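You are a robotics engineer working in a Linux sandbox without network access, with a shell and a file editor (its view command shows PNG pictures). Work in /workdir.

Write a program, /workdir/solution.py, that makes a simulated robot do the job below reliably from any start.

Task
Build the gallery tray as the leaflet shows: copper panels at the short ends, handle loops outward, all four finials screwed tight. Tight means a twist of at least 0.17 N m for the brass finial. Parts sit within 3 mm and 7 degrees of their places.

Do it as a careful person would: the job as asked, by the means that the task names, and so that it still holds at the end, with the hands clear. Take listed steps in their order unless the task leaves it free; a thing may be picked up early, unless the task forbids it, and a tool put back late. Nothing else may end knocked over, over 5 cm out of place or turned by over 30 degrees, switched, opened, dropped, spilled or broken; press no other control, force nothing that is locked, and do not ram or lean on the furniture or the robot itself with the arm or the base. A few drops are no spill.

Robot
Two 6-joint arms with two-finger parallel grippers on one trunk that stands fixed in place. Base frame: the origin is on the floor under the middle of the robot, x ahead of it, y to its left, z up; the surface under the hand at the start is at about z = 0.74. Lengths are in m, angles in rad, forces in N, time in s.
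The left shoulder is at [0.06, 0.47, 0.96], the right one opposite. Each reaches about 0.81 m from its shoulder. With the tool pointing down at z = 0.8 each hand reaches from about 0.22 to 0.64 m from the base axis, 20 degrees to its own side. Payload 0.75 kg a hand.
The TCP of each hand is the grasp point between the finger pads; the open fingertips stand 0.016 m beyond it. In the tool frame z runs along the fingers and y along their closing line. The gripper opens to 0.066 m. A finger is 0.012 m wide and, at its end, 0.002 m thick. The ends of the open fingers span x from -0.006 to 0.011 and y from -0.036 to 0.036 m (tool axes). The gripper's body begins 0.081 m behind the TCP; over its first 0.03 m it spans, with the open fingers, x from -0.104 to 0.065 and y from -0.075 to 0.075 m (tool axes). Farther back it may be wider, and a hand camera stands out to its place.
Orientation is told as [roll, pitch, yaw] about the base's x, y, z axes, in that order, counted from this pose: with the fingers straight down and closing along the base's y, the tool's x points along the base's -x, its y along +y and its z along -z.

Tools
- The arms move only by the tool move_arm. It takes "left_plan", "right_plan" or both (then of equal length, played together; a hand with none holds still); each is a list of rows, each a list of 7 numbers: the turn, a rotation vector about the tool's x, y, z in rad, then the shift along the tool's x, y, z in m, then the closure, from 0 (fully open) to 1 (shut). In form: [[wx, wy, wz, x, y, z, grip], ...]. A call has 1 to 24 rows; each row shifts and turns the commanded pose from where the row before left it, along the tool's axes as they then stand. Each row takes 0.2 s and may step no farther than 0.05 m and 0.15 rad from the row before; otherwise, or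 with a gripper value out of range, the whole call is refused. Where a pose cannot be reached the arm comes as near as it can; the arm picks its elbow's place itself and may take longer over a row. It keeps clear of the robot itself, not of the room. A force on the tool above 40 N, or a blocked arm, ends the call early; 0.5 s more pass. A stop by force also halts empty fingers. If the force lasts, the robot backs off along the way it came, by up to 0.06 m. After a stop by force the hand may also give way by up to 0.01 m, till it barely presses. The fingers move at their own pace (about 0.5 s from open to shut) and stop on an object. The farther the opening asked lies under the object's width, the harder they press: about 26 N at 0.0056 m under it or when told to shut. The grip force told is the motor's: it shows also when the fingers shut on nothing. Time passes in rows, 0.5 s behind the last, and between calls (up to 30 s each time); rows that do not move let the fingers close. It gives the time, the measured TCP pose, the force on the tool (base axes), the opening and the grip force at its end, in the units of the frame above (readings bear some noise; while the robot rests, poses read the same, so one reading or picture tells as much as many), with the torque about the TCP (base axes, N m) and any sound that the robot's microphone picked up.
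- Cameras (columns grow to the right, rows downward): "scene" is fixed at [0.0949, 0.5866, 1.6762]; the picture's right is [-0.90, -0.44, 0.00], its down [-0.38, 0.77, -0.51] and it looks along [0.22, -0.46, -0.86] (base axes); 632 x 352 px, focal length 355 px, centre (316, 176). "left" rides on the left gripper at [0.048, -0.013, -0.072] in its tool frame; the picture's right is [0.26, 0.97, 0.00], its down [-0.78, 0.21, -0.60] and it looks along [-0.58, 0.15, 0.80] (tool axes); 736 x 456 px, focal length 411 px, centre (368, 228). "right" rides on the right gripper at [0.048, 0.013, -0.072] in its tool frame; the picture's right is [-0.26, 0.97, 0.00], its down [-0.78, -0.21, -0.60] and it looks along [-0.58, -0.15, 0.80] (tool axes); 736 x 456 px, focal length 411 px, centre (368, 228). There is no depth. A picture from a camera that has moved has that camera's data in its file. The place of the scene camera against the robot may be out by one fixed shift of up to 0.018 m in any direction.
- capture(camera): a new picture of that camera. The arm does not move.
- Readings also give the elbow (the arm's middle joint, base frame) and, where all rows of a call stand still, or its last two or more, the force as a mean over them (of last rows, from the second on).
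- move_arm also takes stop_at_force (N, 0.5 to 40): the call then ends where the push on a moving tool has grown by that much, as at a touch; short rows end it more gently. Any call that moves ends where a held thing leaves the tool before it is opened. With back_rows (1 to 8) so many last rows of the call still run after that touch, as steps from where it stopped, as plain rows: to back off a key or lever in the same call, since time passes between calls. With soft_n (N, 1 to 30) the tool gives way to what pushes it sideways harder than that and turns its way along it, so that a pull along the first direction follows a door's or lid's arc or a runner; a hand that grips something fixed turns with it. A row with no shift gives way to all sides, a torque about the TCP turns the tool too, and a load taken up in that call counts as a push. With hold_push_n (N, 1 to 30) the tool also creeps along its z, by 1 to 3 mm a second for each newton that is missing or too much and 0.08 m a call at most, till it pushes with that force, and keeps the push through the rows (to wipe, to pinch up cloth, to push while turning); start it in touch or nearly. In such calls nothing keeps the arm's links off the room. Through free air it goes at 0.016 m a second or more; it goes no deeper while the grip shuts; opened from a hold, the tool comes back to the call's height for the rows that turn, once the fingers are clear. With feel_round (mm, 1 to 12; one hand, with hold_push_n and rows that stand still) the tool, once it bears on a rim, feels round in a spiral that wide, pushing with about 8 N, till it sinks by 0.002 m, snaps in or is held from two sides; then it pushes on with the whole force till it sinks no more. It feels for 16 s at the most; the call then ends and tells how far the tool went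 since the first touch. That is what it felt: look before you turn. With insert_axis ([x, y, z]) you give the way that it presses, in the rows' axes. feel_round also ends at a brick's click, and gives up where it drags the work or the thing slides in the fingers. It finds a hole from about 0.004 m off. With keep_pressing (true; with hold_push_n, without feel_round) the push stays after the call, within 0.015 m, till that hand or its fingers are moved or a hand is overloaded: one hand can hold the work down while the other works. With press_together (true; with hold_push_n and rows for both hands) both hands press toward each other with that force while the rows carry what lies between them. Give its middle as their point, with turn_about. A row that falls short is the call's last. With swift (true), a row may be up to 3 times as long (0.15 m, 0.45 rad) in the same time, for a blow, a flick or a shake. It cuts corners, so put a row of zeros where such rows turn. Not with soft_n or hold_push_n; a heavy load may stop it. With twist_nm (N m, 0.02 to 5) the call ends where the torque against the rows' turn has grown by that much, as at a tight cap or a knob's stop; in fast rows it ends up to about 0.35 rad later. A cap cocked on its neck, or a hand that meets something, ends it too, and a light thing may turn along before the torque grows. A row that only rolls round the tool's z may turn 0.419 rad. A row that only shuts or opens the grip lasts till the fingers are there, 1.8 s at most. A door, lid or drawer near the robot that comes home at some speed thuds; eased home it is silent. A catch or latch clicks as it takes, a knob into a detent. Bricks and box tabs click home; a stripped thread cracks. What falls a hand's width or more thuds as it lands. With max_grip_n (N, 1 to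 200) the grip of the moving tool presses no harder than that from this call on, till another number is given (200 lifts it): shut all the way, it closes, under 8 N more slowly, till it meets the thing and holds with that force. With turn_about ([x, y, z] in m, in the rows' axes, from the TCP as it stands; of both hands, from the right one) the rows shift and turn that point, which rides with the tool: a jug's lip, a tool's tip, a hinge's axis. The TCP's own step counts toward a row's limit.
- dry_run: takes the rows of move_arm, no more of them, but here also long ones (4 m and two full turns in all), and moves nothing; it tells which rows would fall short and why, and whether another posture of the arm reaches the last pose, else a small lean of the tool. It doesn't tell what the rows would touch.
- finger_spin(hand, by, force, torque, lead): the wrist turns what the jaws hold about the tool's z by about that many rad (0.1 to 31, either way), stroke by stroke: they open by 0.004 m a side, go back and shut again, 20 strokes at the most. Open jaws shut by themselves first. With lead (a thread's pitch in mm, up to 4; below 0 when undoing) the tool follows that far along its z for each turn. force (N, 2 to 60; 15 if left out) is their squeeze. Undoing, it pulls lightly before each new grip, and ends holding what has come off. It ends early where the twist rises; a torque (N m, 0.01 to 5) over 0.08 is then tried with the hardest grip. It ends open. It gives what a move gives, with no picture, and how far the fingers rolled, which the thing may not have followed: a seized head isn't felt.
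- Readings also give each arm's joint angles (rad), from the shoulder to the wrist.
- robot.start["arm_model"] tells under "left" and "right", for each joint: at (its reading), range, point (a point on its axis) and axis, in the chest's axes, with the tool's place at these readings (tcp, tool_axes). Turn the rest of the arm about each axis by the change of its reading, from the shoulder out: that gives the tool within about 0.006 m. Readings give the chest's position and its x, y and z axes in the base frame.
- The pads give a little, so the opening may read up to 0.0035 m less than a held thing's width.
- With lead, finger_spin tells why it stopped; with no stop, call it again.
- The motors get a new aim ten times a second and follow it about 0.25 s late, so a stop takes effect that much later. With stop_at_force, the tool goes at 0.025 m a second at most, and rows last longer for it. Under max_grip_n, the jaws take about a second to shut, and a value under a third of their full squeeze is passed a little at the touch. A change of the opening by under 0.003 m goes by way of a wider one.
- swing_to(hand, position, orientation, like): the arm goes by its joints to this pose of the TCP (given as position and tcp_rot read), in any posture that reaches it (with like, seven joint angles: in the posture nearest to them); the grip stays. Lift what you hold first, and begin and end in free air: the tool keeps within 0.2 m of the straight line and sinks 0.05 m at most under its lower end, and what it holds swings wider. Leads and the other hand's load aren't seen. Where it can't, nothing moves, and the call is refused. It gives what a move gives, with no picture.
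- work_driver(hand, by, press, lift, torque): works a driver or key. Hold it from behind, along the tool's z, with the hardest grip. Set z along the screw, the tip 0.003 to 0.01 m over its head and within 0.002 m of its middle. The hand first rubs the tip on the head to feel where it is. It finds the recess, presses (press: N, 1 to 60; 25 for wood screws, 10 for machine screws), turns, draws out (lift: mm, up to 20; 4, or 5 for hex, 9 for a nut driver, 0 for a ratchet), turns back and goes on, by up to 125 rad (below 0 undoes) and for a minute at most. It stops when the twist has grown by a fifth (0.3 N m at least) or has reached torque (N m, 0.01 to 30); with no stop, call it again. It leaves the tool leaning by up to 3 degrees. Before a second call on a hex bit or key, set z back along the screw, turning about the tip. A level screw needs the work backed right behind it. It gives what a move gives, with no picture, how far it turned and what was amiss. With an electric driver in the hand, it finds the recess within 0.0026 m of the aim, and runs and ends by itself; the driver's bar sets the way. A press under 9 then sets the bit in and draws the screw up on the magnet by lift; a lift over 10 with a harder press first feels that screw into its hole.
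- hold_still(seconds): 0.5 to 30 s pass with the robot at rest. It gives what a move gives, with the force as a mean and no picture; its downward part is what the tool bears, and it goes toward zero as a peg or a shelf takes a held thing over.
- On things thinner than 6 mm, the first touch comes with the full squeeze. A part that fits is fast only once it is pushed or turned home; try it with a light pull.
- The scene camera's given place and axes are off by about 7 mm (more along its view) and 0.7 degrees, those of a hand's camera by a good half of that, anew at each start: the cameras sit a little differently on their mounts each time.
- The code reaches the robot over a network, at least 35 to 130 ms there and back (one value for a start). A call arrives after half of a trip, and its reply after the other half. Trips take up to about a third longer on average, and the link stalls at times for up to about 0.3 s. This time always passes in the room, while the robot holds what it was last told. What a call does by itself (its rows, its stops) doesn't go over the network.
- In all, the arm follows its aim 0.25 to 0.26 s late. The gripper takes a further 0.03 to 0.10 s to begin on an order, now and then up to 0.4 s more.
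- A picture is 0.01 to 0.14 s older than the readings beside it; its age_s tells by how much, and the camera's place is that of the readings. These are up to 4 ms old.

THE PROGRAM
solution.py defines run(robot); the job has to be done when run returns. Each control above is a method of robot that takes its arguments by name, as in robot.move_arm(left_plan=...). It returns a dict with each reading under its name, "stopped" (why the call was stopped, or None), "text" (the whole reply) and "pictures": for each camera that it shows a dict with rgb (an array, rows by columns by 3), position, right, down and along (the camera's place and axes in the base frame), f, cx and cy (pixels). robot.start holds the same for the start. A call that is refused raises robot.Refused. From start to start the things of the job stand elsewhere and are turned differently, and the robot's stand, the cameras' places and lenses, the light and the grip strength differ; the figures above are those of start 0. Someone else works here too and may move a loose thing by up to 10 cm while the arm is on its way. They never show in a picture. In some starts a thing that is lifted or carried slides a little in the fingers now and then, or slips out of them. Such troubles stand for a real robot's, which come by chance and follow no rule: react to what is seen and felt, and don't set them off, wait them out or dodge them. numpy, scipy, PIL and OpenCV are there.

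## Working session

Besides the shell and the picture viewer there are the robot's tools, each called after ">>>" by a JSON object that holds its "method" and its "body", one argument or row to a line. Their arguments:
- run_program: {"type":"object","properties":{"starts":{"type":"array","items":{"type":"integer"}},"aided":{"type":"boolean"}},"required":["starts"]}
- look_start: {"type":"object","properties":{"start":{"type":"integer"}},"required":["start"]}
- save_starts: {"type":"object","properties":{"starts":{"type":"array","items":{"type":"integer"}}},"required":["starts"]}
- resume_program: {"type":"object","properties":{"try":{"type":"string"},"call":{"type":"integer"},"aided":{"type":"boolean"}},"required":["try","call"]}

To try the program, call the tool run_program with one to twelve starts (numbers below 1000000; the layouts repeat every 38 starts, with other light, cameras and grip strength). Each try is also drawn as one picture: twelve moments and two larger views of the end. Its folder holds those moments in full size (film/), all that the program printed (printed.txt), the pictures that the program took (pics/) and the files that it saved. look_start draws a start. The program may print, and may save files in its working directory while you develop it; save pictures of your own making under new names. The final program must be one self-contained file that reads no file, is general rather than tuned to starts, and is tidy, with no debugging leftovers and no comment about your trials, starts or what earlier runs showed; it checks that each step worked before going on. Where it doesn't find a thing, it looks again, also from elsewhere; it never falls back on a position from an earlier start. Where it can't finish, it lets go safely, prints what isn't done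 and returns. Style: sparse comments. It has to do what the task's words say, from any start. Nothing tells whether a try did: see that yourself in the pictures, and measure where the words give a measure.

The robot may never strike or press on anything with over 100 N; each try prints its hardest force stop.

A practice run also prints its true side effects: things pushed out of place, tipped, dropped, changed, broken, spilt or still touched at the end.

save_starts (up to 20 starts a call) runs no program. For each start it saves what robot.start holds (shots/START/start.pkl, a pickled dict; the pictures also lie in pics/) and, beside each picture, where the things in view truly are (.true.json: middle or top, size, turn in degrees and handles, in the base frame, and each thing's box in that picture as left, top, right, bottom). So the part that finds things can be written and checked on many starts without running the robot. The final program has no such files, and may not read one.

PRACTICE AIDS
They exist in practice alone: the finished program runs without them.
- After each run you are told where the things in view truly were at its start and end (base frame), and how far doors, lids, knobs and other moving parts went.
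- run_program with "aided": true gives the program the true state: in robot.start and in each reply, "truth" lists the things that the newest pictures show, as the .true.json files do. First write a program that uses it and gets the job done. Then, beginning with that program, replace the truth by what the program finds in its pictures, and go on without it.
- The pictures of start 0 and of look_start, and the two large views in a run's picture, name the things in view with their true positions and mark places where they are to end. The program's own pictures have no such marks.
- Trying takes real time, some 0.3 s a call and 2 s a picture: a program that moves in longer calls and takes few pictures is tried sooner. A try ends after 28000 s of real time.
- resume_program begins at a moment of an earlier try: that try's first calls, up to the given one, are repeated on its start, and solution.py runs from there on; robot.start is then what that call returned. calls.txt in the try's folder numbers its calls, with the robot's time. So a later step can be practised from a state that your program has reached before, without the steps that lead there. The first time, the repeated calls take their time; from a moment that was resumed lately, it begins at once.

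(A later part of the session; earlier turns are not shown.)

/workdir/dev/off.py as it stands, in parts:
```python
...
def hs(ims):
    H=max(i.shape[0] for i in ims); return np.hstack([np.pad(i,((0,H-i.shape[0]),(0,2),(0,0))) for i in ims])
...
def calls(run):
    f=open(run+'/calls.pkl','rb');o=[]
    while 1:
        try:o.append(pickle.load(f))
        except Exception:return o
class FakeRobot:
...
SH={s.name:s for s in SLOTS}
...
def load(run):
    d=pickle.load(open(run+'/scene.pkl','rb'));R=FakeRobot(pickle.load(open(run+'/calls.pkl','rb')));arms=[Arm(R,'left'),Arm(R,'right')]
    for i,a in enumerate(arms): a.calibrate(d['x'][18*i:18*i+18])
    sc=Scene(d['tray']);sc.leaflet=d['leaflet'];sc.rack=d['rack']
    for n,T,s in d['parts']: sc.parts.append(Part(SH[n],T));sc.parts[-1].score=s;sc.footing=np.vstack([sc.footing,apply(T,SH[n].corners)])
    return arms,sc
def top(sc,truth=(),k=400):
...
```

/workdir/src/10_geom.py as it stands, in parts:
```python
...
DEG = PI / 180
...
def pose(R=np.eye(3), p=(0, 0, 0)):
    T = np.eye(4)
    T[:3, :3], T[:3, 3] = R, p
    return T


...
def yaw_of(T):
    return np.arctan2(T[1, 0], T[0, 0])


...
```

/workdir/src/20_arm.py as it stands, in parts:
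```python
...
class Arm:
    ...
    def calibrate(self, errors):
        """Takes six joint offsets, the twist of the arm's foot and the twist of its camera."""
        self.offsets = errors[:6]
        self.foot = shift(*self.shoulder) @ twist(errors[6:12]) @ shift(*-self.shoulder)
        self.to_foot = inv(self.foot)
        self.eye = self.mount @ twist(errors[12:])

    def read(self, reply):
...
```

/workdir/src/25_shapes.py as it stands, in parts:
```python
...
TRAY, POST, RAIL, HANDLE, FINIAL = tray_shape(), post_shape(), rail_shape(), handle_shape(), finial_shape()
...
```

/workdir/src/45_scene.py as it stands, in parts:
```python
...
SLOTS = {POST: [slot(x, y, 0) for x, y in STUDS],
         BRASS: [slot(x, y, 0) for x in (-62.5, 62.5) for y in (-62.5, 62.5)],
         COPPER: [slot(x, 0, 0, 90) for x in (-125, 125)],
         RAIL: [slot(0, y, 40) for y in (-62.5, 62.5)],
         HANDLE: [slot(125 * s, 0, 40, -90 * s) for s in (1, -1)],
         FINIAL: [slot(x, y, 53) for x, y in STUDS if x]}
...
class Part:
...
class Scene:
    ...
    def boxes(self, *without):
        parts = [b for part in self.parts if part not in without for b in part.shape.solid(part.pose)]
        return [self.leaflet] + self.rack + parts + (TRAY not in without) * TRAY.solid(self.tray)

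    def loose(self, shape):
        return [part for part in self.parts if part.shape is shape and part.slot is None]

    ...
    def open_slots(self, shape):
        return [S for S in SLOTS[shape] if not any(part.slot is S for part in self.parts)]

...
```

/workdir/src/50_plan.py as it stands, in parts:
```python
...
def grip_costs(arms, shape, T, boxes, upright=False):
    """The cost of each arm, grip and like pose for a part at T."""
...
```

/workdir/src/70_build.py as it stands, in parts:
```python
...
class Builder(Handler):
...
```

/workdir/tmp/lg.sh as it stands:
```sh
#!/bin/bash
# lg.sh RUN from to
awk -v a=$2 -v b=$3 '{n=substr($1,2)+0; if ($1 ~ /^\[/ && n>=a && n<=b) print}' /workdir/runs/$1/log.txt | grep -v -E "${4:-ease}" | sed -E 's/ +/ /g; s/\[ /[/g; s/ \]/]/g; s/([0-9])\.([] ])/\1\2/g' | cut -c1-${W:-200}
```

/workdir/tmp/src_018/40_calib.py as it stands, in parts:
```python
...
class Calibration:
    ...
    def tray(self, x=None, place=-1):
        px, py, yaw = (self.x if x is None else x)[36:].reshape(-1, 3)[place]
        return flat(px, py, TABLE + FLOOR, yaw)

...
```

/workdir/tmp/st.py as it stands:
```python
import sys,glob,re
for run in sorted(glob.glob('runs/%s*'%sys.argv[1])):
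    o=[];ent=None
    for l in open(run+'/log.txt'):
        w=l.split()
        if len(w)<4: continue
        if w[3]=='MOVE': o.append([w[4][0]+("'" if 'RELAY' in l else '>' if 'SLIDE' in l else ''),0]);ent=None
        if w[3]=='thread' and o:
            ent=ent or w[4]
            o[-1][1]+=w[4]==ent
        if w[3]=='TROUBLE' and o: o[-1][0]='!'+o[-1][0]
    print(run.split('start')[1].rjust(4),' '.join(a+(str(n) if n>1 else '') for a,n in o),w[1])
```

>>> {"method": "run_program", "body": {
  "starts": [77,79,19,20,101,98,81,107,1001,1007,1009,1003],
  "aided": true
}}

```text
start 77: the program ran to its end; ended at 1767 s after 1144 calls; force stops 0; side effects: none; picture: runs/020_start77/film.png
truly, at the start (base frame, m): oblong tray middle [0.454, -0.104, 0.777], turned -91.0 degrees; grooved post middle [0.448, 0.128, 0.76], turned -115.0 degrees; grooved post middle [0.691, 0.244, 0.76], turned 83.0 degrees; grooved post middle [0.301, 0.331, 0.76], turned 147.0 degrees; grooved post middle [0.446, 0.32, 0.76], turned -121.0 degrees; grooved post middle [0.446, 0.371, 0.76], turned -10.0 degrees; grooved post middle [0.348, 0.08, 0.76], turned 78.0 degrees; brass panel middle [0.535, 0.31, 0.772], turned 0.0 degrees; brass panel middle [0.535, 0.238, 0.772], turned 0.0 degrees; brass panel middle [0.535, 0.202, 0.772], turned 0.0 degrees; brass panel middle [0.535, 0.13, 0.772], turned 0.0 degrees; copper panel middle [0.535, 0.274, 0.772], turned 0.0 degrees; copper panel middle [0.535, 0.166, 0.772], turned 0.0 degrees; wooden rail middle [0.295, -0.076, 0.744], turned -91.0 degrees; wooden rail middle [0.605, -0.065, 0.744], turned -83.0 degrees; loop handle middle [0.414, -0.334, 0.752], turned 74.0 degrees
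truly, at the end (base frame, m): oblong tray middle [0.398, -0.051, 0.777], turned -94.0 degrees; grooved post middle [0.46, -0.056, 0.77], turned 176.0 degrees; grooved post middle [0.328, -0.172, 0.77], turned -4.0 degrees; grooved post middle [0.343, 0.077, 0.77], turned -179.0 degrees; grooved post middle [0.336, -0.048, 0.77], turned 86.0 degrees; brass panel middle [0.455, -0.119, 0.77], turned -94.0 degrees; brass panel middle [0.34, 0.014, 0.77], turned -94.0 degrees; brass panel middle [0.464, 0.006, 0.77], turned -93.0 degrees; brass panel middle [0.332, -0.111, 0.77], turned -94.0 degrees; copper panel middle [0.406, 0.074, 0.77], turned -4.0 degrees; wooden rail middle [0.335, -0.048, 0.794], turned -94.0 degrees; wooden rail middle [0.46, -0.056, 0.794], turned -94.0 degrees; loop handle middle [0.388, -0.196, 0.802], turned -94.0 degrees; loop handle middle [0.406, 0.093, 0.802], turned 86.0 degrees; brass finial middle [0.452, -0.18, 0.818], turned 134.0 degrees; brass finial middle [0.344, 0.077, 0.818], turned -1.0 degrees

start 79: the program ran to its end; ended at 366 s after 226 calls; force stops 0; side effects: none; picture: runs/020_start79/film.png
truly, at the start (base frame, m): oblong tray middle [0.362, 0.023, 0.777], turned -96.0 degrees; grooved post middle [0.389, 0.212, 0.76], turned 123.0 degrees; grooved post middle [0.455, 0.236, 0.76], turned -144.0 degrees; grooved post middle [0.334, 0.344, 0.76], turned -171.0 degrees; grooved post middle [0.462, 0.558, 0.76], turned -79.0 degrees; grooved post middle [0.335, 0.46, 0.76], turned 116.0 degrees; brass panel middle [0.491, 0.467, 0.772], turned -16.0 degrees; brass panel middle [0.472, 0.398, 0.772], turned -16.0 degrees; brass panel middle [0.462, 0.363, 0.772], turned -16.0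 degrees; brass panel middle [0.443, 0.294, 0.772], turned -16.0 degrees; copper panel middle [0.481, 0.432, 0.772], turned -16.0 degrees; copper panel middle [0.452, 0.328, 0.772], turned -16.0 degrees; wooden rail middle [0.207, 0.053, 0.744], turned -89.0 degrees; wooden rail middle [0.509, -0.078, 0.744], turned 94.0 degrees; loop handle middle [0.257, -0.184, 0.752], turned -87.0 degrees; loop handle middle [0.348, -0.346, 0.752], turned 172.0 degrees
truly, at the end (base frame, m): oblong tray middle [0.361, 0.023, 0.777], turned -97.0 degrees; grooved post middle [0.423, 0.016, 0.77], turned 83.0 degrees; grooved post middle [0.285, -0.094, 0.77], turned 84.0 degrees; grooved post middle [0.313, 0.155, 0.77], turned 83.0 degrees; grooved post middle [0.437, 0.14, 0.77], turned -96.0 degrees; grooved post middle [0.299, 0.03, 0.77], turned -7.0 degrees; brass panel middle [0.491, 0.467, 0.772], turned -16.0 degrees; brass panel middle [0.472, 0.398, 0.772], turned -16.0 degrees; brass panel middle [0.462, 0.363, 0.772], turned -16.0 degrees; brass panel middle [0.443, 0.294, 0.772], turned -16.0 degrees; copper panel middle [0.481, 0.432, 0.772], turned -16.0 degrees; copper panel middle [0.452, 0.328, 0.772], turned -16.0 degrees; wooden rail middle [0.207, 0.053, 0.744], turned -89.0 degrees; wooden rail middle [0.509, -0.078, 0.744], turned 94.0 degrees; loop handle middle [0.257, -0.184, 0.752], turned -87.0 degrees; loop handle middle [0.348, -0.346, 0.752], turned 172.0 degrees

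start 19: the program ran to its end; ended at 1531 s after 976 calls; force stops 0; side effects: none; picture: runs/020_start19/film.png
truly, at the start (base frame, m): oblong tray middle [0.389, 0.043, 0.777], turned -92.0 degrees; grooved post middle [0.249, 0.24, 0.76], turned 72.0 degrees; grooved post middle [0.437, 0.232, 0.76], turned 65.0 degrees; grooved post middle [0.289, 0.424, 0.76], turned 54.0 degrees; grooved post middle [0.57, 0.302, 0.76], turned 148.0 degrees; grooved post middle [0.372, 0.237, 0.76], turned 71.0 degrees; grooved post middle [0.505, 0.525, 0.76], turned 71.0 degrees; brass panel middle [0.44, 0.468, 0.772], turned -7.0 degrees; brass panel middle [0.431, 0.396, 0.772], turned -7.0 degrees; brass panel middle [0.427, 0.361, 0.772], turned -7.0 degrees; brass panel middle [0.419, 0.289, 0.772], turned -7.0 degrees; copper panel middle [0.436, 0.432, 0.772], turned -7.0 degrees; copper panel middle [0.423, 0.325, 0.772], turned -7.0 degrees; wooden rail middle [0.521, 0.062, 0.744], turned -92.0 degrees; loop handle middle [0.318, -0.178, 0.752], turned -78.0 degrees; loop handle middle [0.311, -0.287, 0.752], turned -80.0 degrees
truly, at the end (base frame, m): oblong tray middle [0.389, 0.043, 0.777], turned -91.0 degrees; grooved post middle [0.326, 0.045, 0.77], turned -2.0 degrees; grooved post middle [0.329, 0.17, 0.77], turned -1.0 degrees; grooved post middle [0.448, -0.083, 0.77], turned -92.0 degrees; grooved post middle [0.451, 0.042, 0.77], turned -2.0 degrees; brass panel middle [0.328, 0.107, 0.77], turned -91.0 degrees; brass panel middle [0.45, -0.021, 0.77], turned 89.0 degrees; brass panel middle [0.453, 0.104, 0.77], turned -91.0 degrees; brass panel middle [0.325, -0.018, 0.77], turned -91.0 degrees; copper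 panel middle [0.386, -0.081, 0.77], turned -1.0 degrees; copper panel middle [0.391, 0.169, 0.77], turned -1.0 degrees; wooden rail middle [0.326, 0.044, 0.794], turned -91.0 degrees; wooden rail middle [0.451, 0.043, 0.794], turned -91.0 degrees; loop handle middle [0.385, -0.101, 0.802], turned -92.0 degrees; loop handle middle [0.391, 0.188, 0.802], turned 89.0 degrees; brass finial middle [0.448, -0.083, 0.818], turned 28.0 degrees

start 20: the program ran to its end; ended at 1873 s after 1052 calls; force stops 0; side effects: gallery post is still touched; picture: runs/020_start20/film.png
truly, at the start (base frame, m): oblong tray middle [0.41, 0.009, 0.777], turned -93.0 degrees; grooved post middle [0.407, 0.273, 0.76], turned 177.0 degrees; grooved post middle [0.321, 0.358, 0.76], turned 7.0 degrees; grooved post middle [0.269, 0.222, 0.76], turned -99.0 degrees; grooved post middle [0.701, 0.379, 0.76], turned -91.0 degrees; grooved post middle [0.592, 0.388, 0.76], turned -12.0 degrees; grooved post middle [0.38, 0.511, 0.76], turned -144.0 degrees; brass panel middle [0.499, 0.376, 0.772], turned 2.0 degrees; brass panel middle [0.501, 0.304, 0.772], turned 2.0 degrees; brass panel middle [0.502, 0.268, 0.772], turned 2.0 degrees; brass panel middle [0.504, 0.196, 0.772], turned 2.0 degrees; copper panel middle [0.5, 0.34, 0.772], turned 2.0 degrees; copper panel middle [0.503, 0.232, 0.772], turned 2.0 degrees; wooden rail middle [0.264, -0.008, 0.744], turned -96.0 degrees; wooden rail middle [0.562, 0.023, 0.744], turned -90.0 degrees; loop handle middle [0.366, -0.205, 0.752], turned -89.0 degrees
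truly, at the end (base frame, m): oblong tray middle [0.409, 0.011, 0.777], turned -92.0 degrees; grooved post middle [0.476, 0.134, 0.77], turned 178.0 degrees; grooved post middle [0.472, 0.009, 0.77], turned -177.0 degrees; grooved post middle [0.351, 0.138, 0.77], turned -92.0 degrees; grooved post middle [0.343, -0.111, 0.77], turned 178.0 degrees; grooved post middle [0.471, 0.009, 0.842], turned 178.0 degrees; brass panel middle [0.499, 0.376, 0.772], turned 2.0 degrees; brass panel middle [0.502, 0.268, 0.772], turned 2.0 degrees; brass panel middle [0.504, 0.196, 0.772], turned 2.0 degrees; copper panel middle [0.503, 0.232, 0.772], turned 2.0 degrees; wooden rail middle [0.264, -0.008, 0.744], turned -96.0 degrees; wooden rail middle [0.562, 0.023, 0.744], turned -90.0 degrees; loop handle middle [0.366, -0.205, 0.752], turned -89.0 degrees; loop handle middle [0.344, -0.384, 0.752], turned -174.0 degrees; brass finial middle [0.554, -0.172, 0.754], turned -78.0 degrees; brass finial middle [0.468, -0.276, 0.754], turned -1.0 degrees

start 101: the program ran to its end; ended at 1206 s after 817 calls; force stops 0; side effects: gallery end is still touched; picture: runs/020_start101/film.png
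truly, at the start (base frame, m): oblong tray middle [0.496, 0.055, 0.777], turned -92.0 degrees; grooved post middle [0.381, 0.292, 0.76], turned 58.0 degrees; grooved post middle [0.336, 0.301, 0.76], turned -89.0 degrees; grooved post middle [0.462, 0.499, 0.76], turned -116.0 degrees; grooved post middle [0.309, 0.346, 0.76], turned 91.0 degrees; grooved post middle [0.363, 0.24, 0.76], turned 90.0 degrees; grooved post middle [0.399, 0.394, 0.76], turned 156.0 degrees; brass panel middle [0.547, 0.445, 0.772], turned -10.0 degrees; brass panel middle [0.534, 0.374, 0.772], turned -10.0 degrees; brass panel middle [0.527, 0.339, 0.772], turned -10.0 degrees; brass panel middle [0.514, 0.268, 0.772], turned -10.0 degrees; copper panel middle [0.54, 0.41, 0.772], turned -10.0 degrees; copper panel middle [0.52, 0.303, 0.772], turned -10.0 degrees; wooden rail middle [0.354, 0.029, 0.744], turned -91.0 degrees; wooden rail middle [0.647, 0.143, 0.744], turned -86.0 degrees; loop handle middle [0.415, -0.184, 0.752], turned -70.0 degrees
truly, at the end (base frame, m): oblong tray middle [0.505, 0.109, 0.777], turned -87.0 degrees; grooved post middle [0.443, 0.106, 0.77], turned 93.0 degrees; grooved post middle [0.567, 0.112, 0.77], turned 93.0 degrees; grooved post middle [0.561, 0.237, 0.77], turned -177.0 degrees; grooved post middle [0.574, -0.013, 0.77], turned -87.0 degrees; grooved post middle [0.449, -0.019, 0.77], turned -87.0 degrees; brass panel middle [0.565, 0.175, 0.77], turned 93.0 degrees; brass panel middle [0.571, 0.05, 0.77], turned -87.0 degrees; copper panel middle [0.537, 0.41, 0.801], turned -11.0 degrees; wooden rail middle [0.354, 0.029, 0.744], turned -91.0 degrees; wooden rail middle [0.647, 0.143, 0.744], turned -86.0 degrees; loop handle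 middle [0.415, -0.184, 0.752], turned -70.0 degrees; loop handle middle [0.408, -0.362, 0.752], turned 90.0 degrees; brass finial middle [0.59, -0.134, 0.754], turned -163.0 degrees; brass finial middle [0.595, -0.265, 0.754], turned 32.0 degrees; brass finial middle [0.514, -0.271, 0.754], turned -165.0 degrees

start 98: the program ran to its end; ended at 723 s after 454 calls; force stops 0; side effects: none; picture: runs/020_start98/film.png
truly, at the start (base frame, m): oblong tray middle [0.362, 0.109, 0.777], turned -91.0 degrees; grooved post middle [0.468, 0.593, 0.76], turned -86.0 degrees; grooved post middle [0.331, 0.412, 0.76], turned -9.0 degrees; grooved post middle [0.282, 0.369, 0.76], turned 48.0 degrees; grooved post middle [0.529, 0.371, 0.76], turned -38.0 degrees; grooved post middle [0.231, 0.556, 0.76], turned -87.0 degrees; grooved post middle [0.206, 0.505, 0.76], turned -33.0 degrees; brass panel middle [0.425, 0.491, 0.772], turned -6.0 degrees; brass panel middle [0.418, 0.42, 0.772], turned -6.0 degrees; brass panel middle [0.414, 0.384, 0.772], turned -6.0 degrees; brass panel middle [0.406, 0.312, 0.772], turned -6.0 degrees; copper panel middle [0.422, 0.456, 0.772], turned -6.0 degrees; copper panel middle [0.41, 0.348, 0.772], turned -6.0 degrees; wooden rail middle [0.22, 0.2, 0.744], turned -89.0 degrees; wooden rail middle [0.507, -0.011, 0.744], turned 96.0 degrees; loop handle middle [0.307, -0.111, 0.752], turned 84.0 degrees
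truly, at the end (base frame, m): oblong tray middle [0.334, 0.109, 0.777], turned -92.0 degrees; grooved post middle [0.496, 0.58, 0.75], turned -102.0 degrees; grooved post middle [0.267, -0.013, 0.77], turned -92.0 degrees; grooved post middle [0.271, 0.112, 0.77], turned -1.0 degrees; grooved post middle [0.397, 0.107, 0.77], turned -2.0 degrees; grooved post middle [0.402, 0.231, 0.77], turned -92.0 degrees; grooved post middle [0.277, 0.236, 0.77], turned 88.0 degrees; brass panel middle [0.425, 0.491, 0.772], turned -6.0 degrees; brass panel middle [0.418, 0.42, 0.772], turned -6.0 degrees; brass panel middle [0.406, 0.312, 0.772], turned -6.0 degrees; copper panel middle [0.422, 0.456, 0.772], turned -6.0 degrees; wooden rail middle [0.22, 0.2, 0.744], turned -89.0 degrees; wooden rail middle [0.507, -0.011, 0.744], turned 96.0 degrees; loop handle middle [0.307, -0.111, 0.752], turned 84.0 degrees; loop handle middle [0.322, -0.269, 0.752], turned 117.0 degrees; brass finial middle [0.419, -0.078, 0.754], turned -75.0 degrees

start 81: the program ran to its end; ended at 519 s after 312 calls; force stops 0; side effects: none; picture: runs/020_start81/film.png
truly, at the start (base frame, m): oblong tray middle [0.483, 0.002, 0.777], turned 92.0 degrees; grooved post middle [0.448, 0.341, 0.76], turned 137.0 degrees; grooved post middle [0.387, 0.219, 0.76], turned 53.0 degrees; grooved post middle [0.33, 0.36, 0.76], turned 179.0 degrees; grooved post middle [0.426, 0.438, 0.76], turned 173.0 degrees; grooved post middle [0.346, 0.435, 0.76], turned -155.0 degrees; grooved post middle [0.674, 0.389, 0.76], turned -57.0 degrees; brass panel middle [0.54, 0.426, 0.772], turned 16.0 degrees; brass panel middle [0.56, 0.357, 0.772], turned 16.0 degrees; brass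 panel middle [0.57, 0.323, 0.772], turned 16.0 degrees; brass panel middle [0.59, 0.254, 0.772], turned 16.0 degrees; copper panel middle [0.55, 0.392, 0.772], turned 16.0 degrees; copper panel middle [0.58, 0.288, 0.772], turned 16.0 degrees; wooden rail middle [0.315, 0.021, 0.744], turned 99.0 degrees; wooden rail middle [0.611, 0.032, 0.744], turned -88.0 degrees; loop handle middle [0.46, -0.248, 0.752], turned -101.0 degrees
truly, at the end (base frame, m): oblong tray middle [0.455, -0.003, 0.777], turned 91.0 degrees; grooved post middle [0.515, 0.123, 0.77], turned -179.0 degrees; grooved post middle [0.518, -0.001, 0.77], turned 91.0 degrees; grooved post middle [0.392, -0.004, 0.77], turned 2.0 degrees; grooved post middle [0.395, -0.129, 0.77], turned -89.0 degrees; brass panel middle [0.54, 0.426, 0.772], turned 16.0 degrees; brass panel middle [0.56, 0.357, 0.772], turned 16.0 degrees; brass panel middle [0.57, 0.323, 0.772], turned 16.0 degrees; brass panel middle [0.59, 0.254, 0.772], turned 16.0 degrees; copper panel middle [0.55, 0.392, 0.772], turned 16.0 degrees; copper panel middle [0.58, 0.288, 0.772], turned 16.0 degrees; wooden rail middle [0.315, 0.021, 0.744], turned 99.0 degrees; wooden rail middle [0.611, 0.032, 0.744], turned -88.0 degrees; loop handle middle [0.46, -0.248, 0.752], turned -101.0 degrees; loop handle middle [0.386, -0.399, 0.752], turned 170.0 degrees; brass finial middle [0.607, -0.22, 0.754], turned 74.0 degrees

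start 107: the program ran to its end; ended at 1693 s after 1059 calls; force stops 0; side effects: none; picture: runs/020_start107/film.png
truly, at the start (base frame, m): oblong tray middle [0.37, 0.116, 0.777], turned -86.0 degrees; grooved post middle [0.325, 0.329, 0.76], turned 23.0 degrees; grooved post middle [0.335, 0.398, 0.76], turned 158.0 degrees; grooved post middle [0.541, 0.386, 0.76], turned -5.0 degrees; grooved post middle [0.259, 0.462, 0.76], turned 128.0 degrees; grooved post middle [0.294, 0.573, 0.76], turned -108.0 degrees; grooved post middle [0.235, 0.396, 0.76], turned -148.0 degrees; brass panel middle [0.451, 0.513, 0.772], turned -3.0 degrees; brass panel middle [0.448, 0.441, 0.772], turned -3.0 degrees; brass panel middle [0.446, 0.405, 0.772], turned -3.0 degrees; brass panel middle [0.443, 0.333, 0.772], turned -3.0 degrees; copper panel middle [0.45, 0.477, 0.772], turned -3.0 degrees; copper panel middle [0.445, 0.369, 0.772], turned -3.0 degrees; wooden rail middle [0.213, 0.12, 0.744], turned -97.0 degrees; wooden rail middle [0.539, 0.146, 0.744], turned -107.0 degrees; loop handle middle [0.292, -0.112, 0.752], turned 70.0 degrees
truly, at the end (base frame, m): oblong tray middle [0.374, 0.071, 0.777], turned -87.0 degrees; grooved post middle [0.318, -0.057, 0.77], turned -3.0 degrees; grooved post middle [0.305, 0.193, 0.77], turned 93.0 degrees; grooved post middle [0.436, 0.074, 0.77], turned 3.0 degrees; grooved post middle [0.312, 0.068, 0.77], turned 3.0 degrees; brass panel middle [0.309, 0.131, 0.77], turned -87.0 degrees; brass panel middle [0.315, 0.006, 0.77], turned -87.0 degrees; brass panel middle [0.439, 0.012, 0.77], turned -87.0 degrees; brass panel middle [0.432, 0.137, 0.77], turned -87.0 degrees; copper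 panel middle [0.367, 0.197, 0.77], turned 3.0 degrees; copper panel middle [0.38, -0.055, 0.77], turned 3.0 degrees; wooden rail middle [0.311, 0.068, 0.794], turned 93.0 degrees; wooden rail middle [0.436, 0.074, 0.794], turned -87.0 degrees; loop handle middle [0.367, 0.216, 0.802], turned 93.0 degrees; loop handle middle [0.382, -0.073, 0.802], turned -87.0 degrees; brass finial middle [0.442, -0.051, 0.818], turned 119.0 degrees

start 1001: the program ran to its end; ended at 1200 s after 784 calls; force stops 0; side effects: none; picture: runs/020_start1001/film.png
truly, at the start (base frame, m): oblong tray middle [0.42, 0.0, 0.777], turned -90.0 degrees; grooved post middle [0.289, 0.295, 0.76], turned 93.0 degrees; grooved post middle [0.444, 0.179, 0.76], turned -113.0 degrees; grooved post middle [0.655, 0.383, 0.76], turned 175.0 degrees; grooved post middle [0.353, 0.195, 0.76], turned -161.0 degrees; grooved post middle [0.335, 0.34, 0.76], turned 5.0 degrees; grooved post middle [0.606, 0.494, 0.76], turned 103.0 degrees; brass panel middle [0.499, 0.438, 0.772], turned -8.0 degrees; brass panel middle [0.489, 0.367, 0.772], turned -8.0 degrees; brass panel middle [0.484, 0.331, 0.772], turned -8.0 degrees; brass panel middle [0.475, 0.26, 0.772], turned -8.0 degrees; copper panel middle [0.494, 0.403, 0.772], turned -8.0 degrees; copper panel middle [0.479, 0.296, 0.772], turned -8.0 degrees; wooden rail middle [0.3, 0.04, 0.744], turned -93.0 degrees; wooden rail middle [0.59, 0.101, 0.744], turned 87.0 degrees; loop handle middle [0.368, -0.261, 0.752], turned -67.0 degrees
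truly, at the end (base frame, m): oblong tray middle [0.417, -0.002, 0.777], turned -92.0 degrees; grooved post middle [0.479, -0.004, 0.77], turned -92.0 degrees; grooved post middle [0.354, 0.0, 0.77], turned 176.0 degrees; grooved post middle [0.483, 0.121, 0.77], turned -92.0 degrees; grooved post middle [0.476, -0.129, 0.77], turned 89.0 degrees; grooved post middle [0.359, 0.125, 0.77], turned -1.0 degrees; brass panel middle [0.499, 0.438, 0.772], turned -8.0 degrees; brass panel middle [0.488, 0.365, 0.772], turned -8.0 degrees; brass panel middle [0.352, -0.062, 0.77], turned -92.0 degrees; brass panel middle [0.356, 0.062, 0.77], turned -92.0 degrees; copper panel middle [0.491, 0.386, 0.768], turned -8.0 degrees; copper panel middle [0.48, 0.295, 0.772], turned -7.0 degrees; wooden rail middle [0.355, 0.001, 0.794], turned -92.0 degrees; wooden rail middle [0.587, 0.102, 0.744], turned 86.0 degrees; loop handle middle [0.367, -0.261, 0.752], turned -67.0 degrees; loop handle middle [0.338, -0.454, 0.752], turned -140.0 degrees

start 1007: the program ran to its end; ended at 882 s after 582 calls; force stops 0; side effects: none; picture: runs/020_start1007/film.png
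truly, at the start (base frame, m): oblong tray middle [0.389, 0.043, 0.777], turned -92.0 degrees; grooved post middle [0.249, 0.24, 0.76], turned 72.0 degrees; grooved post middle [0.437, 0.232, 0.76], turned 65.0 degrees; grooved post middle [0.289, 0.424, 0.76], turned 54.0 degrees; grooved post middle [0.57, 0.302, 0.76], turned 148.0 degrees; grooved post middle [0.372, 0.237, 0.76], turned 71.0 degrees; grooved post middle [0.505, 0.525, 0.76], turned 71.0 degrees; brass panel middle [0.44, 0.468, 0.772], turned -7.0 degrees; brass panel middle [0.431, 0.396, 0.772], turned -7.0 degrees; brass panel middle [0.427, 0.361, 0.772], turned -7.0 degrees; brass panel middle [0.419, 0.289, 0.772], turned -7.0 degrees; copper panel middle [0.436, 0.432, 0.772], turned -7.0 degrees; copper panel middle [0.423, 0.325, 0.772], turned -7.0 degrees; wooden rail middle [0.197, 0.083, 0.744], turned -89.0 degrees; wooden rail middle [0.521, 0.062, 0.744], turned -92.0 degrees; loop handle middle [0.318, -0.178, 0.752], turned -78.0 degrees
truly, at the end (base frame, m): oblong tray middle [0.389, 0.044, 0.777], turned -92.0 degrees; grooved post middle [0.326, 0.045, 0.77], turned -1.0 degrees; grooved post middle [0.329, 0.171, 0.77], turned -1.0 degrees; grooved post middle [0.322, -0.079, 0.77], turned 88.0 degrees; grooved post middle [0.448, -0.083, 0.77], turned -92.0 degrees; grooved post middle [0.451, 0.042, 0.77], turned -1.0 degrees; brass panel middle [0.44, 0.468, 0.772], turned -7.0 degrees; brass panel middle [0.451, 0.247, 0.741], turned -2.0 degrees; brass panel middle [0.453, 0.104, 0.77], turned -92.0 degrees; brass panel middle [0.421, 0.307, 0.763], turned -7.0 degrees; copper panel middle [0.435, 0.433, 0.772], turned -7.0 degrees; copper panel middle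 [0.392, 0.168, 0.77], turned -2.0 degrees; wooden rail middle [0.451, 0.043, 0.794], turned -92.0 degrees; wooden rail middle [0.422, 0.044, 0.775], turned -93.0 degrees; loop handle middle [0.319, -0.173, 0.752], turned -79.0 degrees; loop handle middle [0.314, -0.283, 0.752], turned -79.0 degrees

start 1009: the program ran to its end; ended at 1001 s after 641 calls; force stops 0; side effects: none; picture: runs/020_start1009/film.png
truly, at the start (base frame, m): oblong tray middle [0.444, 0.017, 0.777], turned -87.0 degrees; grooved post middle [0.269, 0.175, 0.76], turned 87.0 degrees; grooved post middle [0.367, 0.528, 0.76], turned -64.0 degrees; grooved post middle [0.343, 0.211, 0.76], turned -164.0 degrees; grooved post middle [0.665, 0.237, 0.76], turned -142.0 degrees; grooved post middle [0.483, 0.464, 0.76], turned -2.0 degrees; grooved post middle [0.614, 0.384, 0.76], turned -178.0 degrees; brass panel middle [0.485, 0.39, 0.772], turned 2.0 degrees; brass panel middle [0.487, 0.318, 0.772], turned 2.0 degrees; brass panel middle [0.488, 0.282, 0.772], turned 2.0 degrees; brass panel middle [0.49, 0.21, 0.772], turned 2.0 degrees; copper panel middle [0.486, 0.354, 0.772], turned 2.0 degrees; copper panel middle [0.489, 0.246, 0.772], turned 2.0 degrees; wooden rail middle [0.3, 0.005, 0.744], turned -84.0 degrees; wooden rail middle [0.599, -0.182, 0.744], turned -92.0 degrees; loop handle middle [0.317, -0.25, 0.752], turned -109.0 degrees
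truly, at the end (base frame, m): oblong tray middle [0.444, 0.017, 0.777], turned -87.0 degrees; grooved post middle [0.513, -0.104, 0.77], turned 93.0 degrees; grooved post middle [0.388, -0.111, 0.77], turned -87.0 degrees; grooved post middle [0.499, 0.145, 0.77], turned -87.0 degrees; grooved post middle [0.506, 0.02, 0.77], turned -177.0 degrees; grooved post middle [0.381, 0.013, 0.77], turned -86.0 degrees; grooved post middle [0.374, 0.138, 0.77], turned 93.0 degrees; brass panel middle [0.378, 0.075, 0.77], turned -87.0 degrees; brass panel middle [0.503, 0.083, 0.77], turned -87.0 degrees; brass panel middle [0.488, 0.3, 0.763], turned 2.0 degrees; brass panel middle [0.492, 0.179, 0.753], turned 2.0 degrees; copper panel middle [0.485, 0.374, 0.763], turned 2.0 degrees; copper panel middle [0.488, 0.264, 0.765], turned 2.0 degrees; wooden rail middle [0.381, 0.014, 0.794], turned -87.0 degrees; wooden rail middle [0.599, -0.182, 0.744], turned -92.0 degrees; loop handle middle [0.397, -0.176, 0.752], turned -100.0 degrees

start 1003: the program ran to its end; ended at 1012 s after 656 calls; force stops 0; side effects: none; picture: runs/020_start1003/film.png
truly, at the start (base frame, m): oblong tray middle [0.422, 0.063, 0.777], turned -95.0 degrees; grooved post middle [0.375, 0.556, 0.76], turned 180.0 degrees; grooved post middle [0.287, 0.519, 0.76], turned 161.0 degrees; grooved post middle [0.605, 0.286, 0.76], turned -47.0 degrees; grooved post middle [0.642, 0.517, 0.76], turned -168.0 degrees; grooved post middle [0.464, 0.552, 0.76], turned -115.0 degrees; grooved post middle [0.607, 0.237, 0.76], turned -173.0 degrees; brass panel middle [0.482, 0.448, 0.772], turned -2.0 degrees; brass panel middle [0.48, 0.376, 0.772], turned -2.0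 degrees; brass panel middle [0.479, 0.34, 0.772], turned -2.0 degrees; brass panel middle [0.477, 0.268, 0.772], turned -2.0 degrees; copper panel middle [0.481, 0.412, 0.772], turned -2.0 degrees; copper panel middle [0.478, 0.304, 0.772], turned -2.0 degrees; wooden rail middle [0.29, 0.132, 0.744], turned -90.0 degrees; wooden rail middle [0.575, 0.047, 0.744], turned -79.0 degrees; loop handle middle [0.34, -0.181, 0.752], turned -119.0 degrees
truly, at the end (base frame, m): oblong tray middle [0.42, 0.062, 0.777], turned -96.0 degrees; grooved post middle [0.371, 0.193, 0.77], turned 174.0 degrees; grooved post middle [0.358, 0.068, 0.77], turned 84.0 degrees; grooved post middle [0.482, 0.056, 0.77], turned -5.0 degrees; grooved post middle [0.345, -0.056, 0.77], turned 86.0 degrees; grooved post middle [0.495, 0.18, 0.77], turned -95.0 degrees; grooved post middle [0.469, -0.069, 0.77], turned 169.0 degrees; brass panel middle [0.592, 0.299, 0.741], turned -6.0 degrees; brass panel middle [0.482, 0.376, 0.772], turned -2.0 degrees; brass panel middle [0.489, 0.118, 0.77], turned -96.0 degrees; brass panel middle [0.475, 0.268, 0.772], turned -2.0 degrees; copper panel middle [0.407, -0.061, 0.77], turned 174.0 degrees; copper panel middle [0.432, 0.187, 0.77], turned -6.0 degrees; wooden rail middle [0.289, 0.13, 0.744], turned -90.0 degrees; wooden rail middle [0.557, 0.054, 0.744], turned -82.0 degrees; loop handle middle [0.34, -0.18, 0.752], turned -119.0 degrees
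```

```bash
cd /workdir; sort -n tmp/memlog.txt | tail -1; python3 tmp/st.py 020; for r in 77 79 19 20 101 98 81 107; do echo == $r; grep -h -E "TROUBLE|END|Error|PULL" runs/020_start$r/log.txt | sed -E 's/ +/ /g' | cut -c1-90 | head -14; done
```

```text
2453
1001 p p p p !p p p b' !b b !b !b8 !c' !c r !r !h !h !f f !f' f' !f 1200s
1003 !p p p p p p p4 !b !b b !b c2 c !r !r !h !h f !f !f !f 1012s
1007 p p p p p p !b !b b !b !c c !r r> r !h !h !f !f !f' !f' 881s
1009 p p p p !p p p !b !b b b !c' !c r !r !h !h !f !f !f !f 1000s
 101 p p p p p p' p !b'8 b' b b b b !!!!!!c'5 1206s
 107 !p p p p p p p b b b b c c r r> r h h f f f' f2 f' !f f' f 1692s
  19 p p p p p p b2 b b b c' c c r r> r h h' h f f f' f !f' !f' f' f 1531s
  20 !p p !p p p !p !p8 !p8 p !p8 !p8 !p8 !p8 !p8 !p8 1872s
  77 p p p p p' p p' p b' b b' b b' b b c' c c !r r r> r h h f f f' f f' f 1766s
  79 p p p p !!!!!!p 365s
  81 p p !p p !p p4 !!!!!!p3 518s
  98 !p p p p !p p !p !p !p !p !p7 !!!!!!p 722s
== 77
[565 868s p140] TROUBLE a rail is not where it should be
[593 905s p147] PULL [-60. 0.9 0. ] rail 0.502 right
[627 942s p149] PULL [ 0.9 60. -0. ] copper panel 0.214 left
[1144 1766s p227] END {} 4 (250, 110)
== 79
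[226 365s p68] TROUBLE a post or its place is out of reach
[226 365s p68] TROUBLE a post or its place is out of reach
[226 365s p68] TROUBLE a post or its place is out of reach
[226 365s p68] TROUBLE a post or its place is out of reach
[226 365s p68] TROUBLE a post or its place is out of reach
[226 365s p68] TROUBLE a post or its place is out of reach
[226 365s p68] END {'post': 1, 'brass panel': 4, 'copper panel': 2, 'rail': 2, 'handle': 2
== 19
[857 1330s p183] TROUBLE a finial is not where it should be
[863 1345s p186] TROUBLE a finial is not where it should be
[976 1531s p204] END {} 4 (247, 108)
== 20
[100 185s p43] TROUBLE stopped in row 13 (left hand): the held thing left the tool; the co
[276 506s p107] TROUBLE stopped in row 9 (left hand): the held thing left the tool; the co
[360 634s p123] TROUBLE the post is not in the fingers
[441 779s p138] TROUBLE the post does not go in
[522 924s p152] TROUBLE the post does not go in
[631 1114s p171] TROUBLE the post does not go in
[713 1261s p185] TROUBLE the post does not go in
[799 1417s p200] TROUBLE the post does not go in
[880 1561s p214] TROUBLE the post does not go in
[966 1717s p229] TROUBLE the post does not go in
[1052 1872s p244] TROUBLE the post does not go in
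[1052 1872s p244] END {'post': 2, 'brass panel': 4, 'copper panel': 2, 'rail': 2, 'handle'
== 101
[362 565s p90] TROUBLE the brass panel does not go in
[507 761s p123] PULL [-15. 0.3 0. ] post 0.343 left
[586 865s p136] TROUBLE the left arm fell short
[587 866s p136] TROUBLE the left arm fell short
[646 953s p147] TROUBLE the copper panel does not go in
[703 1038s p158] TROUBLE the copper panel does not go in
[760 1122s p169] TROUBLE the copper panel does not go in
[817 1206s p180] TROUBLE the copper panel does not go in
[817 1206s p180] END {'copper panel': 2, 'rail': 2, 'handle': 2, 'finial': 4} 0 (248, 76)
== 98
[169 309s p74] TROUBLE the post is not in the fingers
[263 445s p93] TROUBLE the post is not in the fingers
[304 504s p102] TROUBLE the fingers do not get down to the post
[315 518s p104] TROUBLE the fingers do not get down to the post
[321 527s p105] TROUBLE the left arm fell short
[333 540s p107] TROUBLE the fingers do not get down to the post
[400 640s p120] TROUBLE a post is not where it should be
[430 692s p127] PULL [-30. 0.3 0. ] post 0.401 left
[454 722s p129] TROUBLE a post or its place is out of reach
[454 722s p129] TROUBLE a post or its place is out of reach
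[454 722s p129] TROUBLE a post or its place is out of reach
[454 722s p129] TROUBLE a post or its place is out of reach
[454 722s p129] TROUBLE a post or its place is out of reach
[454 722s p129] TROUBLE a post or its place is out of reach
== 81
[155 262s p54] TROUBLE stopped in row 16 (left hand): the held thing left the tool; the co
[192 323s p63] TROUBLE a post is not where it should be
[286 484s p82] PULL [-30. -1.1 0. ] post 0.636 right
[312 518s p84] TROUBLE a post or its place is out of reach
[312 518s p84] TROUBLE a post or its place is out of reach
[312 518s p84] TROUBLE a post or its place is out of reach
[312 518s p84] TROUBLE a post or its place is out of reach
[312 518s p84] TROUBLE a post or its place is out of reach
[312 518s p84] TROUBLE a post or its place is out of reach
[312 518s p84] END {'post': 1, 'brass panel': 4, 'copper panel': 2, 'rail': 2, 'handle': 2
== 107
[105 183s p46] TROUBLE stopped in row 9 (left hand): the held thing left the tool; the com
[460 695s p125] PULL [15. 1. -0.] rail 0.487 left
[479 719s p127] PULL [ 2.9 -44.9 -0. ] copper panel 0.17 right
[936 1463s p200] TROUBLE a finial is not where it should be
[1059 1692s p222] END {} 4 (253, 114)
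```

```bash
cd /workdir; export OMP_NUM_THREADS=1; cat >> dev/off.py <<'E'
def state(run,call=None):
    run='runs/'+run;R=FakeRobot(pickle.load(open(run+'/calls.pkl','rb')));b=Builder(R)
    call=call or max(int(g.split('_')[-1][:-4]) for g in glob.glob(run+'/state_*'))
    d=pickle.load(open('%s/state_%d.pkl'%(run,call),'rb'));sc=b.scene=Scene(d['tray']);sc.leaflet,sc.rack,sc.footing=d['leaflet'],d['rack'],d['footing']
    for i,a in enumerate(b.arms): a.calibrate(d['x'][18*i:18*i+18])
    for n,T,k in d['parts']: sc.parts.append(Part(SH[n],T));sc.parts[-1].slot=None if k is None else SLOTS[SH[n]][k]
    return b
E
cat > tmp/t2.py <<'E'
exec(open('dev/off.py').read())
ims=[]
for r in ('020_start79','020_start81','020_start98'):
    b=state(r);sc=b.scene;ims.append(top(sc,k=350))
    for p in sc.loose(POST):
        t=grip_costs(b.arms,POST,p.pose,sc.boxes(p));print(r,p.middle*1e3,p.pose[2,2].round(1),yaw_of(p.pose)/DEG,t.min(2))
    for S in sc.open_slots(POST): print((sc.tray@S)[:3,3]*1e3,grip_costs(b.arms,POST,sc.tray@S,sc.boxes()).min(2))
cv2.imwrite('tmp/a.png',hs(ims))
E
python3 tmp/t2.py; grep -h -E "MOVE|TROUBLE|found|sighted" runs/020_start81/log.txt | sed -E 's/ +/ /g' | cut -c1-120 | head -20
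```

```text
020_start79 [665.83 107.31 750.04] -0.0 -90.4334602196227 [[inf inf inf inf inf inf inf inf inf inf]
 [inf inf inf inf inf inf inf inf inf inf]]
[ 406.26 -107.74  750.32] [[ inf  inf  inf  inf  inf  inf  inf  inf 1.88 1.68]
 [1.95 1.02 0.47 0.33 0.3  0.38 0.6  0.98 1.41 1.84]]
020_start81 [422.94 212.18 749.89] -0.0 134.47624515801314 [[inf inf inf inf inf inf inf inf inf inf]
 [inf inf inf inf inf inf inf inf inf inf]]
[ 516.84 -129.25  750.21] [[ inf  inf  inf  inf  inf  inf  inf  inf  inf  inf]
 [1.49 0.89 0.67 0.57 0.77 0.35 0.54 0.86 1.22 1.62]]
020_start98 [495.02 580.83 749.6 ] -0.0 179.72845203762526 [[inf inf inf inf inf inf inf inf inf inf]
 [inf inf inf inf inf inf inf inf inf inf]]
[392.71 -17.9  750.27] [[ inf 0.97 0.66 0.85  inf 0.49 0.52 0.83 1.18 1.57]
 [1.87 0.96 0.65 0.56 0.42 0.36 0.54 0.86 1.22 1.6 ]]
[90 135s p42] MOVE post 0.463 left [347. 433.4 760.1] [415.5 122.8 750. ] -10 4 
[116 204s p47] MOVE post 0.773 left [448.8 338.5 760.1] [540.3 126.8 749.6] 10 -1 
[143 243s p52] MOVE post 0.899 left [331.1 359. 760. ] [419.4 -1.9 749.7] -20 7 
[155 262s p54] TROUBLE stopped in row 16 (left hand): the held thing left the tool; the commanded pose is now the measur
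[159 266s p55] sighted 0.512 0.942 [383.6 210.1 749.8] -2.82e-06
[161 269s p56] found 1.49 [422.9 212.2 749.9] -3.73e-06
[161 269s p56] MOVE post 0.879 left [428.2 435.6 759.9] [419.4 -1.9 749.7] -20 7 
[187 311s p61] MOVE post 3.73 left [386.6 217.9 760.1] [ 422. -126.1 750.3] 45 -7 
[192 323s p63] TROUBLE a post is not where it should be
[194 327s p64] sighted 0.626 1 [435.7 197. 750. ] 1.24e-05
[196 330s p65] found 1.29 [368.9 195.5 750.1] -8.79e-06
[196 330s p65] MOVE post 3.37 left [368.9 195.5 750.1] [543.6 2.2 750.2] 45 -7 
[245 411s p75] MOVE post 3.75 left [675.2 384.2 760. ] [ 422.3 -126.1 749.7] 45 -7 
[312 518s p84] TROUBLE a post or its place is out of reach
[312 518s p84] TROUBLE a post or its place is out of reach
[312 518s p84] TROUBLE a post or its place is out of reach
[312 518s p84] TROUBLE a post or its place is out of reach
[312 518s p84] TROUBLE a post or its place is out of reach
[312 518s p84] TROUBLE a post or its place is out of reach
```

View /workdir/tmp/a.png

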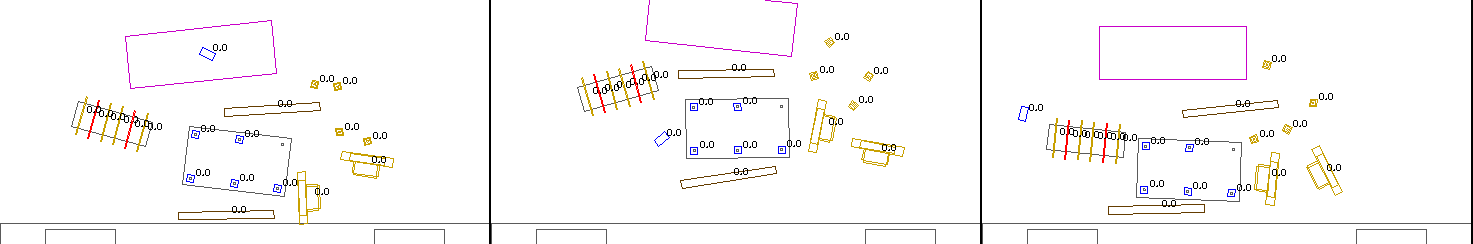

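```bash
cd /workdir; export OMP_NUM_THREADS=1; W=130 tmp/lg.sh 020_start20 90 385 "ease|sink|tray|at grasp|gap|load|sighted" | head -70
```

```text
[90 170s p42] part 74 0.667 0.92 [-0 0 0.9 0.1 -0.1 0]
[95 175s p43] part 96 0.865 0.92 [0 0 0.4 -0 -0.1 -0.5]
[100 185s p43] reply move_arm {'stopped': 'stopped in row 13 (left hand): the held thing left the tool; the commanded pose is now 
[100 185s p43] TROUBLE stopped in row 13 (left hand): the held thing left the tool; the commanded pose is now the measured one
[233 441s p98] MOVE post 0.364 left [416 266.8 760] [485.2 123.1 750] 0 0 
[236 446s p99] part 81 0.73 0.92 [0 0 4.2 -0.8 -0.1 -0.1]
[241 451s p100] part 97 0.874 0.92 [-0 -0 -4.9 0.1 0.5 -0.4]
[253 469s p102] thread 65 -10.6 [-0.7 0.3] [2.1 -1.2 -0.4]
[254 474s p102] thread 38 -9.9 [-0.8 0.3] [0.5 0.1 -0.2]
[257 478s p102] seated -0.584 [-0.7 0.5] [-0.2 1 6.1]
[261 482s p103] part 80 0.661 0.909 [0 -0 -9.8 -0.3 -0.1 0.1]
[265 490s p105] found 1.71 [449.4 86 770.1] 1
[265 490s p105] MOVE post 0.404 left [390.7 506.2 760.1] [352.5 6.5 749.8] 0 0 
[267 494s p106] part 75 0.676 0.92 [-0 -0 3.7 -0.7 0.1 0.1]
[272 499s p107] part 90 0.811 0.92 [-0 -0 5 -0 -0 -0.1]
[276 506s p107] reply move_arm {'stopped': 'stopped in row 9 (left hand): the held thing left the tool; the commanded pose is now 
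[276 506s p107] TROUBLE stopped in row 9 (left hand): the held thing left the tool; the commanded pose is now the measured one
[283 513s p109] found 1.63 [389.2 507 760.1] 1
[283 513s p109] MOVE post 0.405 left [389.2 507 760.1] [352.5 6.5 749.8] 0 0 
[285 517s p110] part 83 0.748 0.92 [-0 -0 -3.8 0.5 0.1 0.1]
[290 522s p111] part 88 0.793 0.92 [0 0 7.8 -0.2 -0.3 0]
[301 542s p113] thread 47.5 -10.2 [-0.6 -0] [0.6 -1.3 0.3]
[302 546s p113] thread 38 -11.1 [-0.4 -0.1] [-0.5 -1.9 0.6]
[305 550s p113] seated -0.698 [-0.4 -0.1] [-0.2 0.3 7.2]
[309 554s p114] part 88 0.838 0.92 [0 0 -6.2 0.1 0.2 0]
[309 554s p114] MOVE post 0.432 left [276.6 217.2 759.9] [359.8 131.4 749.8] 0 0 
[311 558s p115] part 73 0.658 0.92 [-0 0 4.1 -0 0.1 -0.2]
[316 563s p116] part 98 0.883 0.92 [-0 0 -7 -0.2 0.1 -0.3]
[327 580s p118] thread 65 -9.56 [-0.6 -0.5] [-0.1 -0.5 1.1]
[328 584s p118] thread 38 -9.03 [-1 -0.1] [0.3 -0.6 0.4]
[331 588s p118] seated 0.187 [-0.5 -0.1] [-0.4 1.2 6.5]
[335 593s p119] part 94 0.783 0.896 [-0 0 11.5 0.2 0.1 0.2]
[335 593s p119] MOVE post 1.41 left [330.1 353.7 760] [476.7 -1.3 749.8] -30 9 
[337 596s p120] part 82 0.739 0.92 [0 0 -5.5 -0.2 -0.7 -0.1]
[342 601s p121] part 76 0.962 0.92 [-0 -0 1.4 -0.1 0.2 -0.3]
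[354 623s p123] thread 47.5 -10.8 [-1.1 -0.1] [-0.6 2.2 -0.9]
[355 627s p123] thread 38 -8.85 [-0.8 0.1] [0.6 0.3 0.5]
[360 634s p123] TROUBLE the post is not in the fingers
[366 645s p125] found 1.58 [476.4 -0.3 769.9] 1
[366 645s p125] MOVE post 1.42 left [710.6 370 760] [477.3 -1.2 750.7] 30 -3 
[368 649s p126] part 81 0.73 0.92 [-0 0 22.1 -0.1 -0.1 -0]
[373 654s p127] part 71 0.664 0.92 [-0 0 9.3 -0.1 0.2 -0]
[384 672s p129] thread 47.5 -7.93 [-0.1 -1.2] [0.6 0.1 4.1]
[385 676s p129] thread 38 1.43 [0.4 -1.4] [-5.2 8.8 13.1]
```

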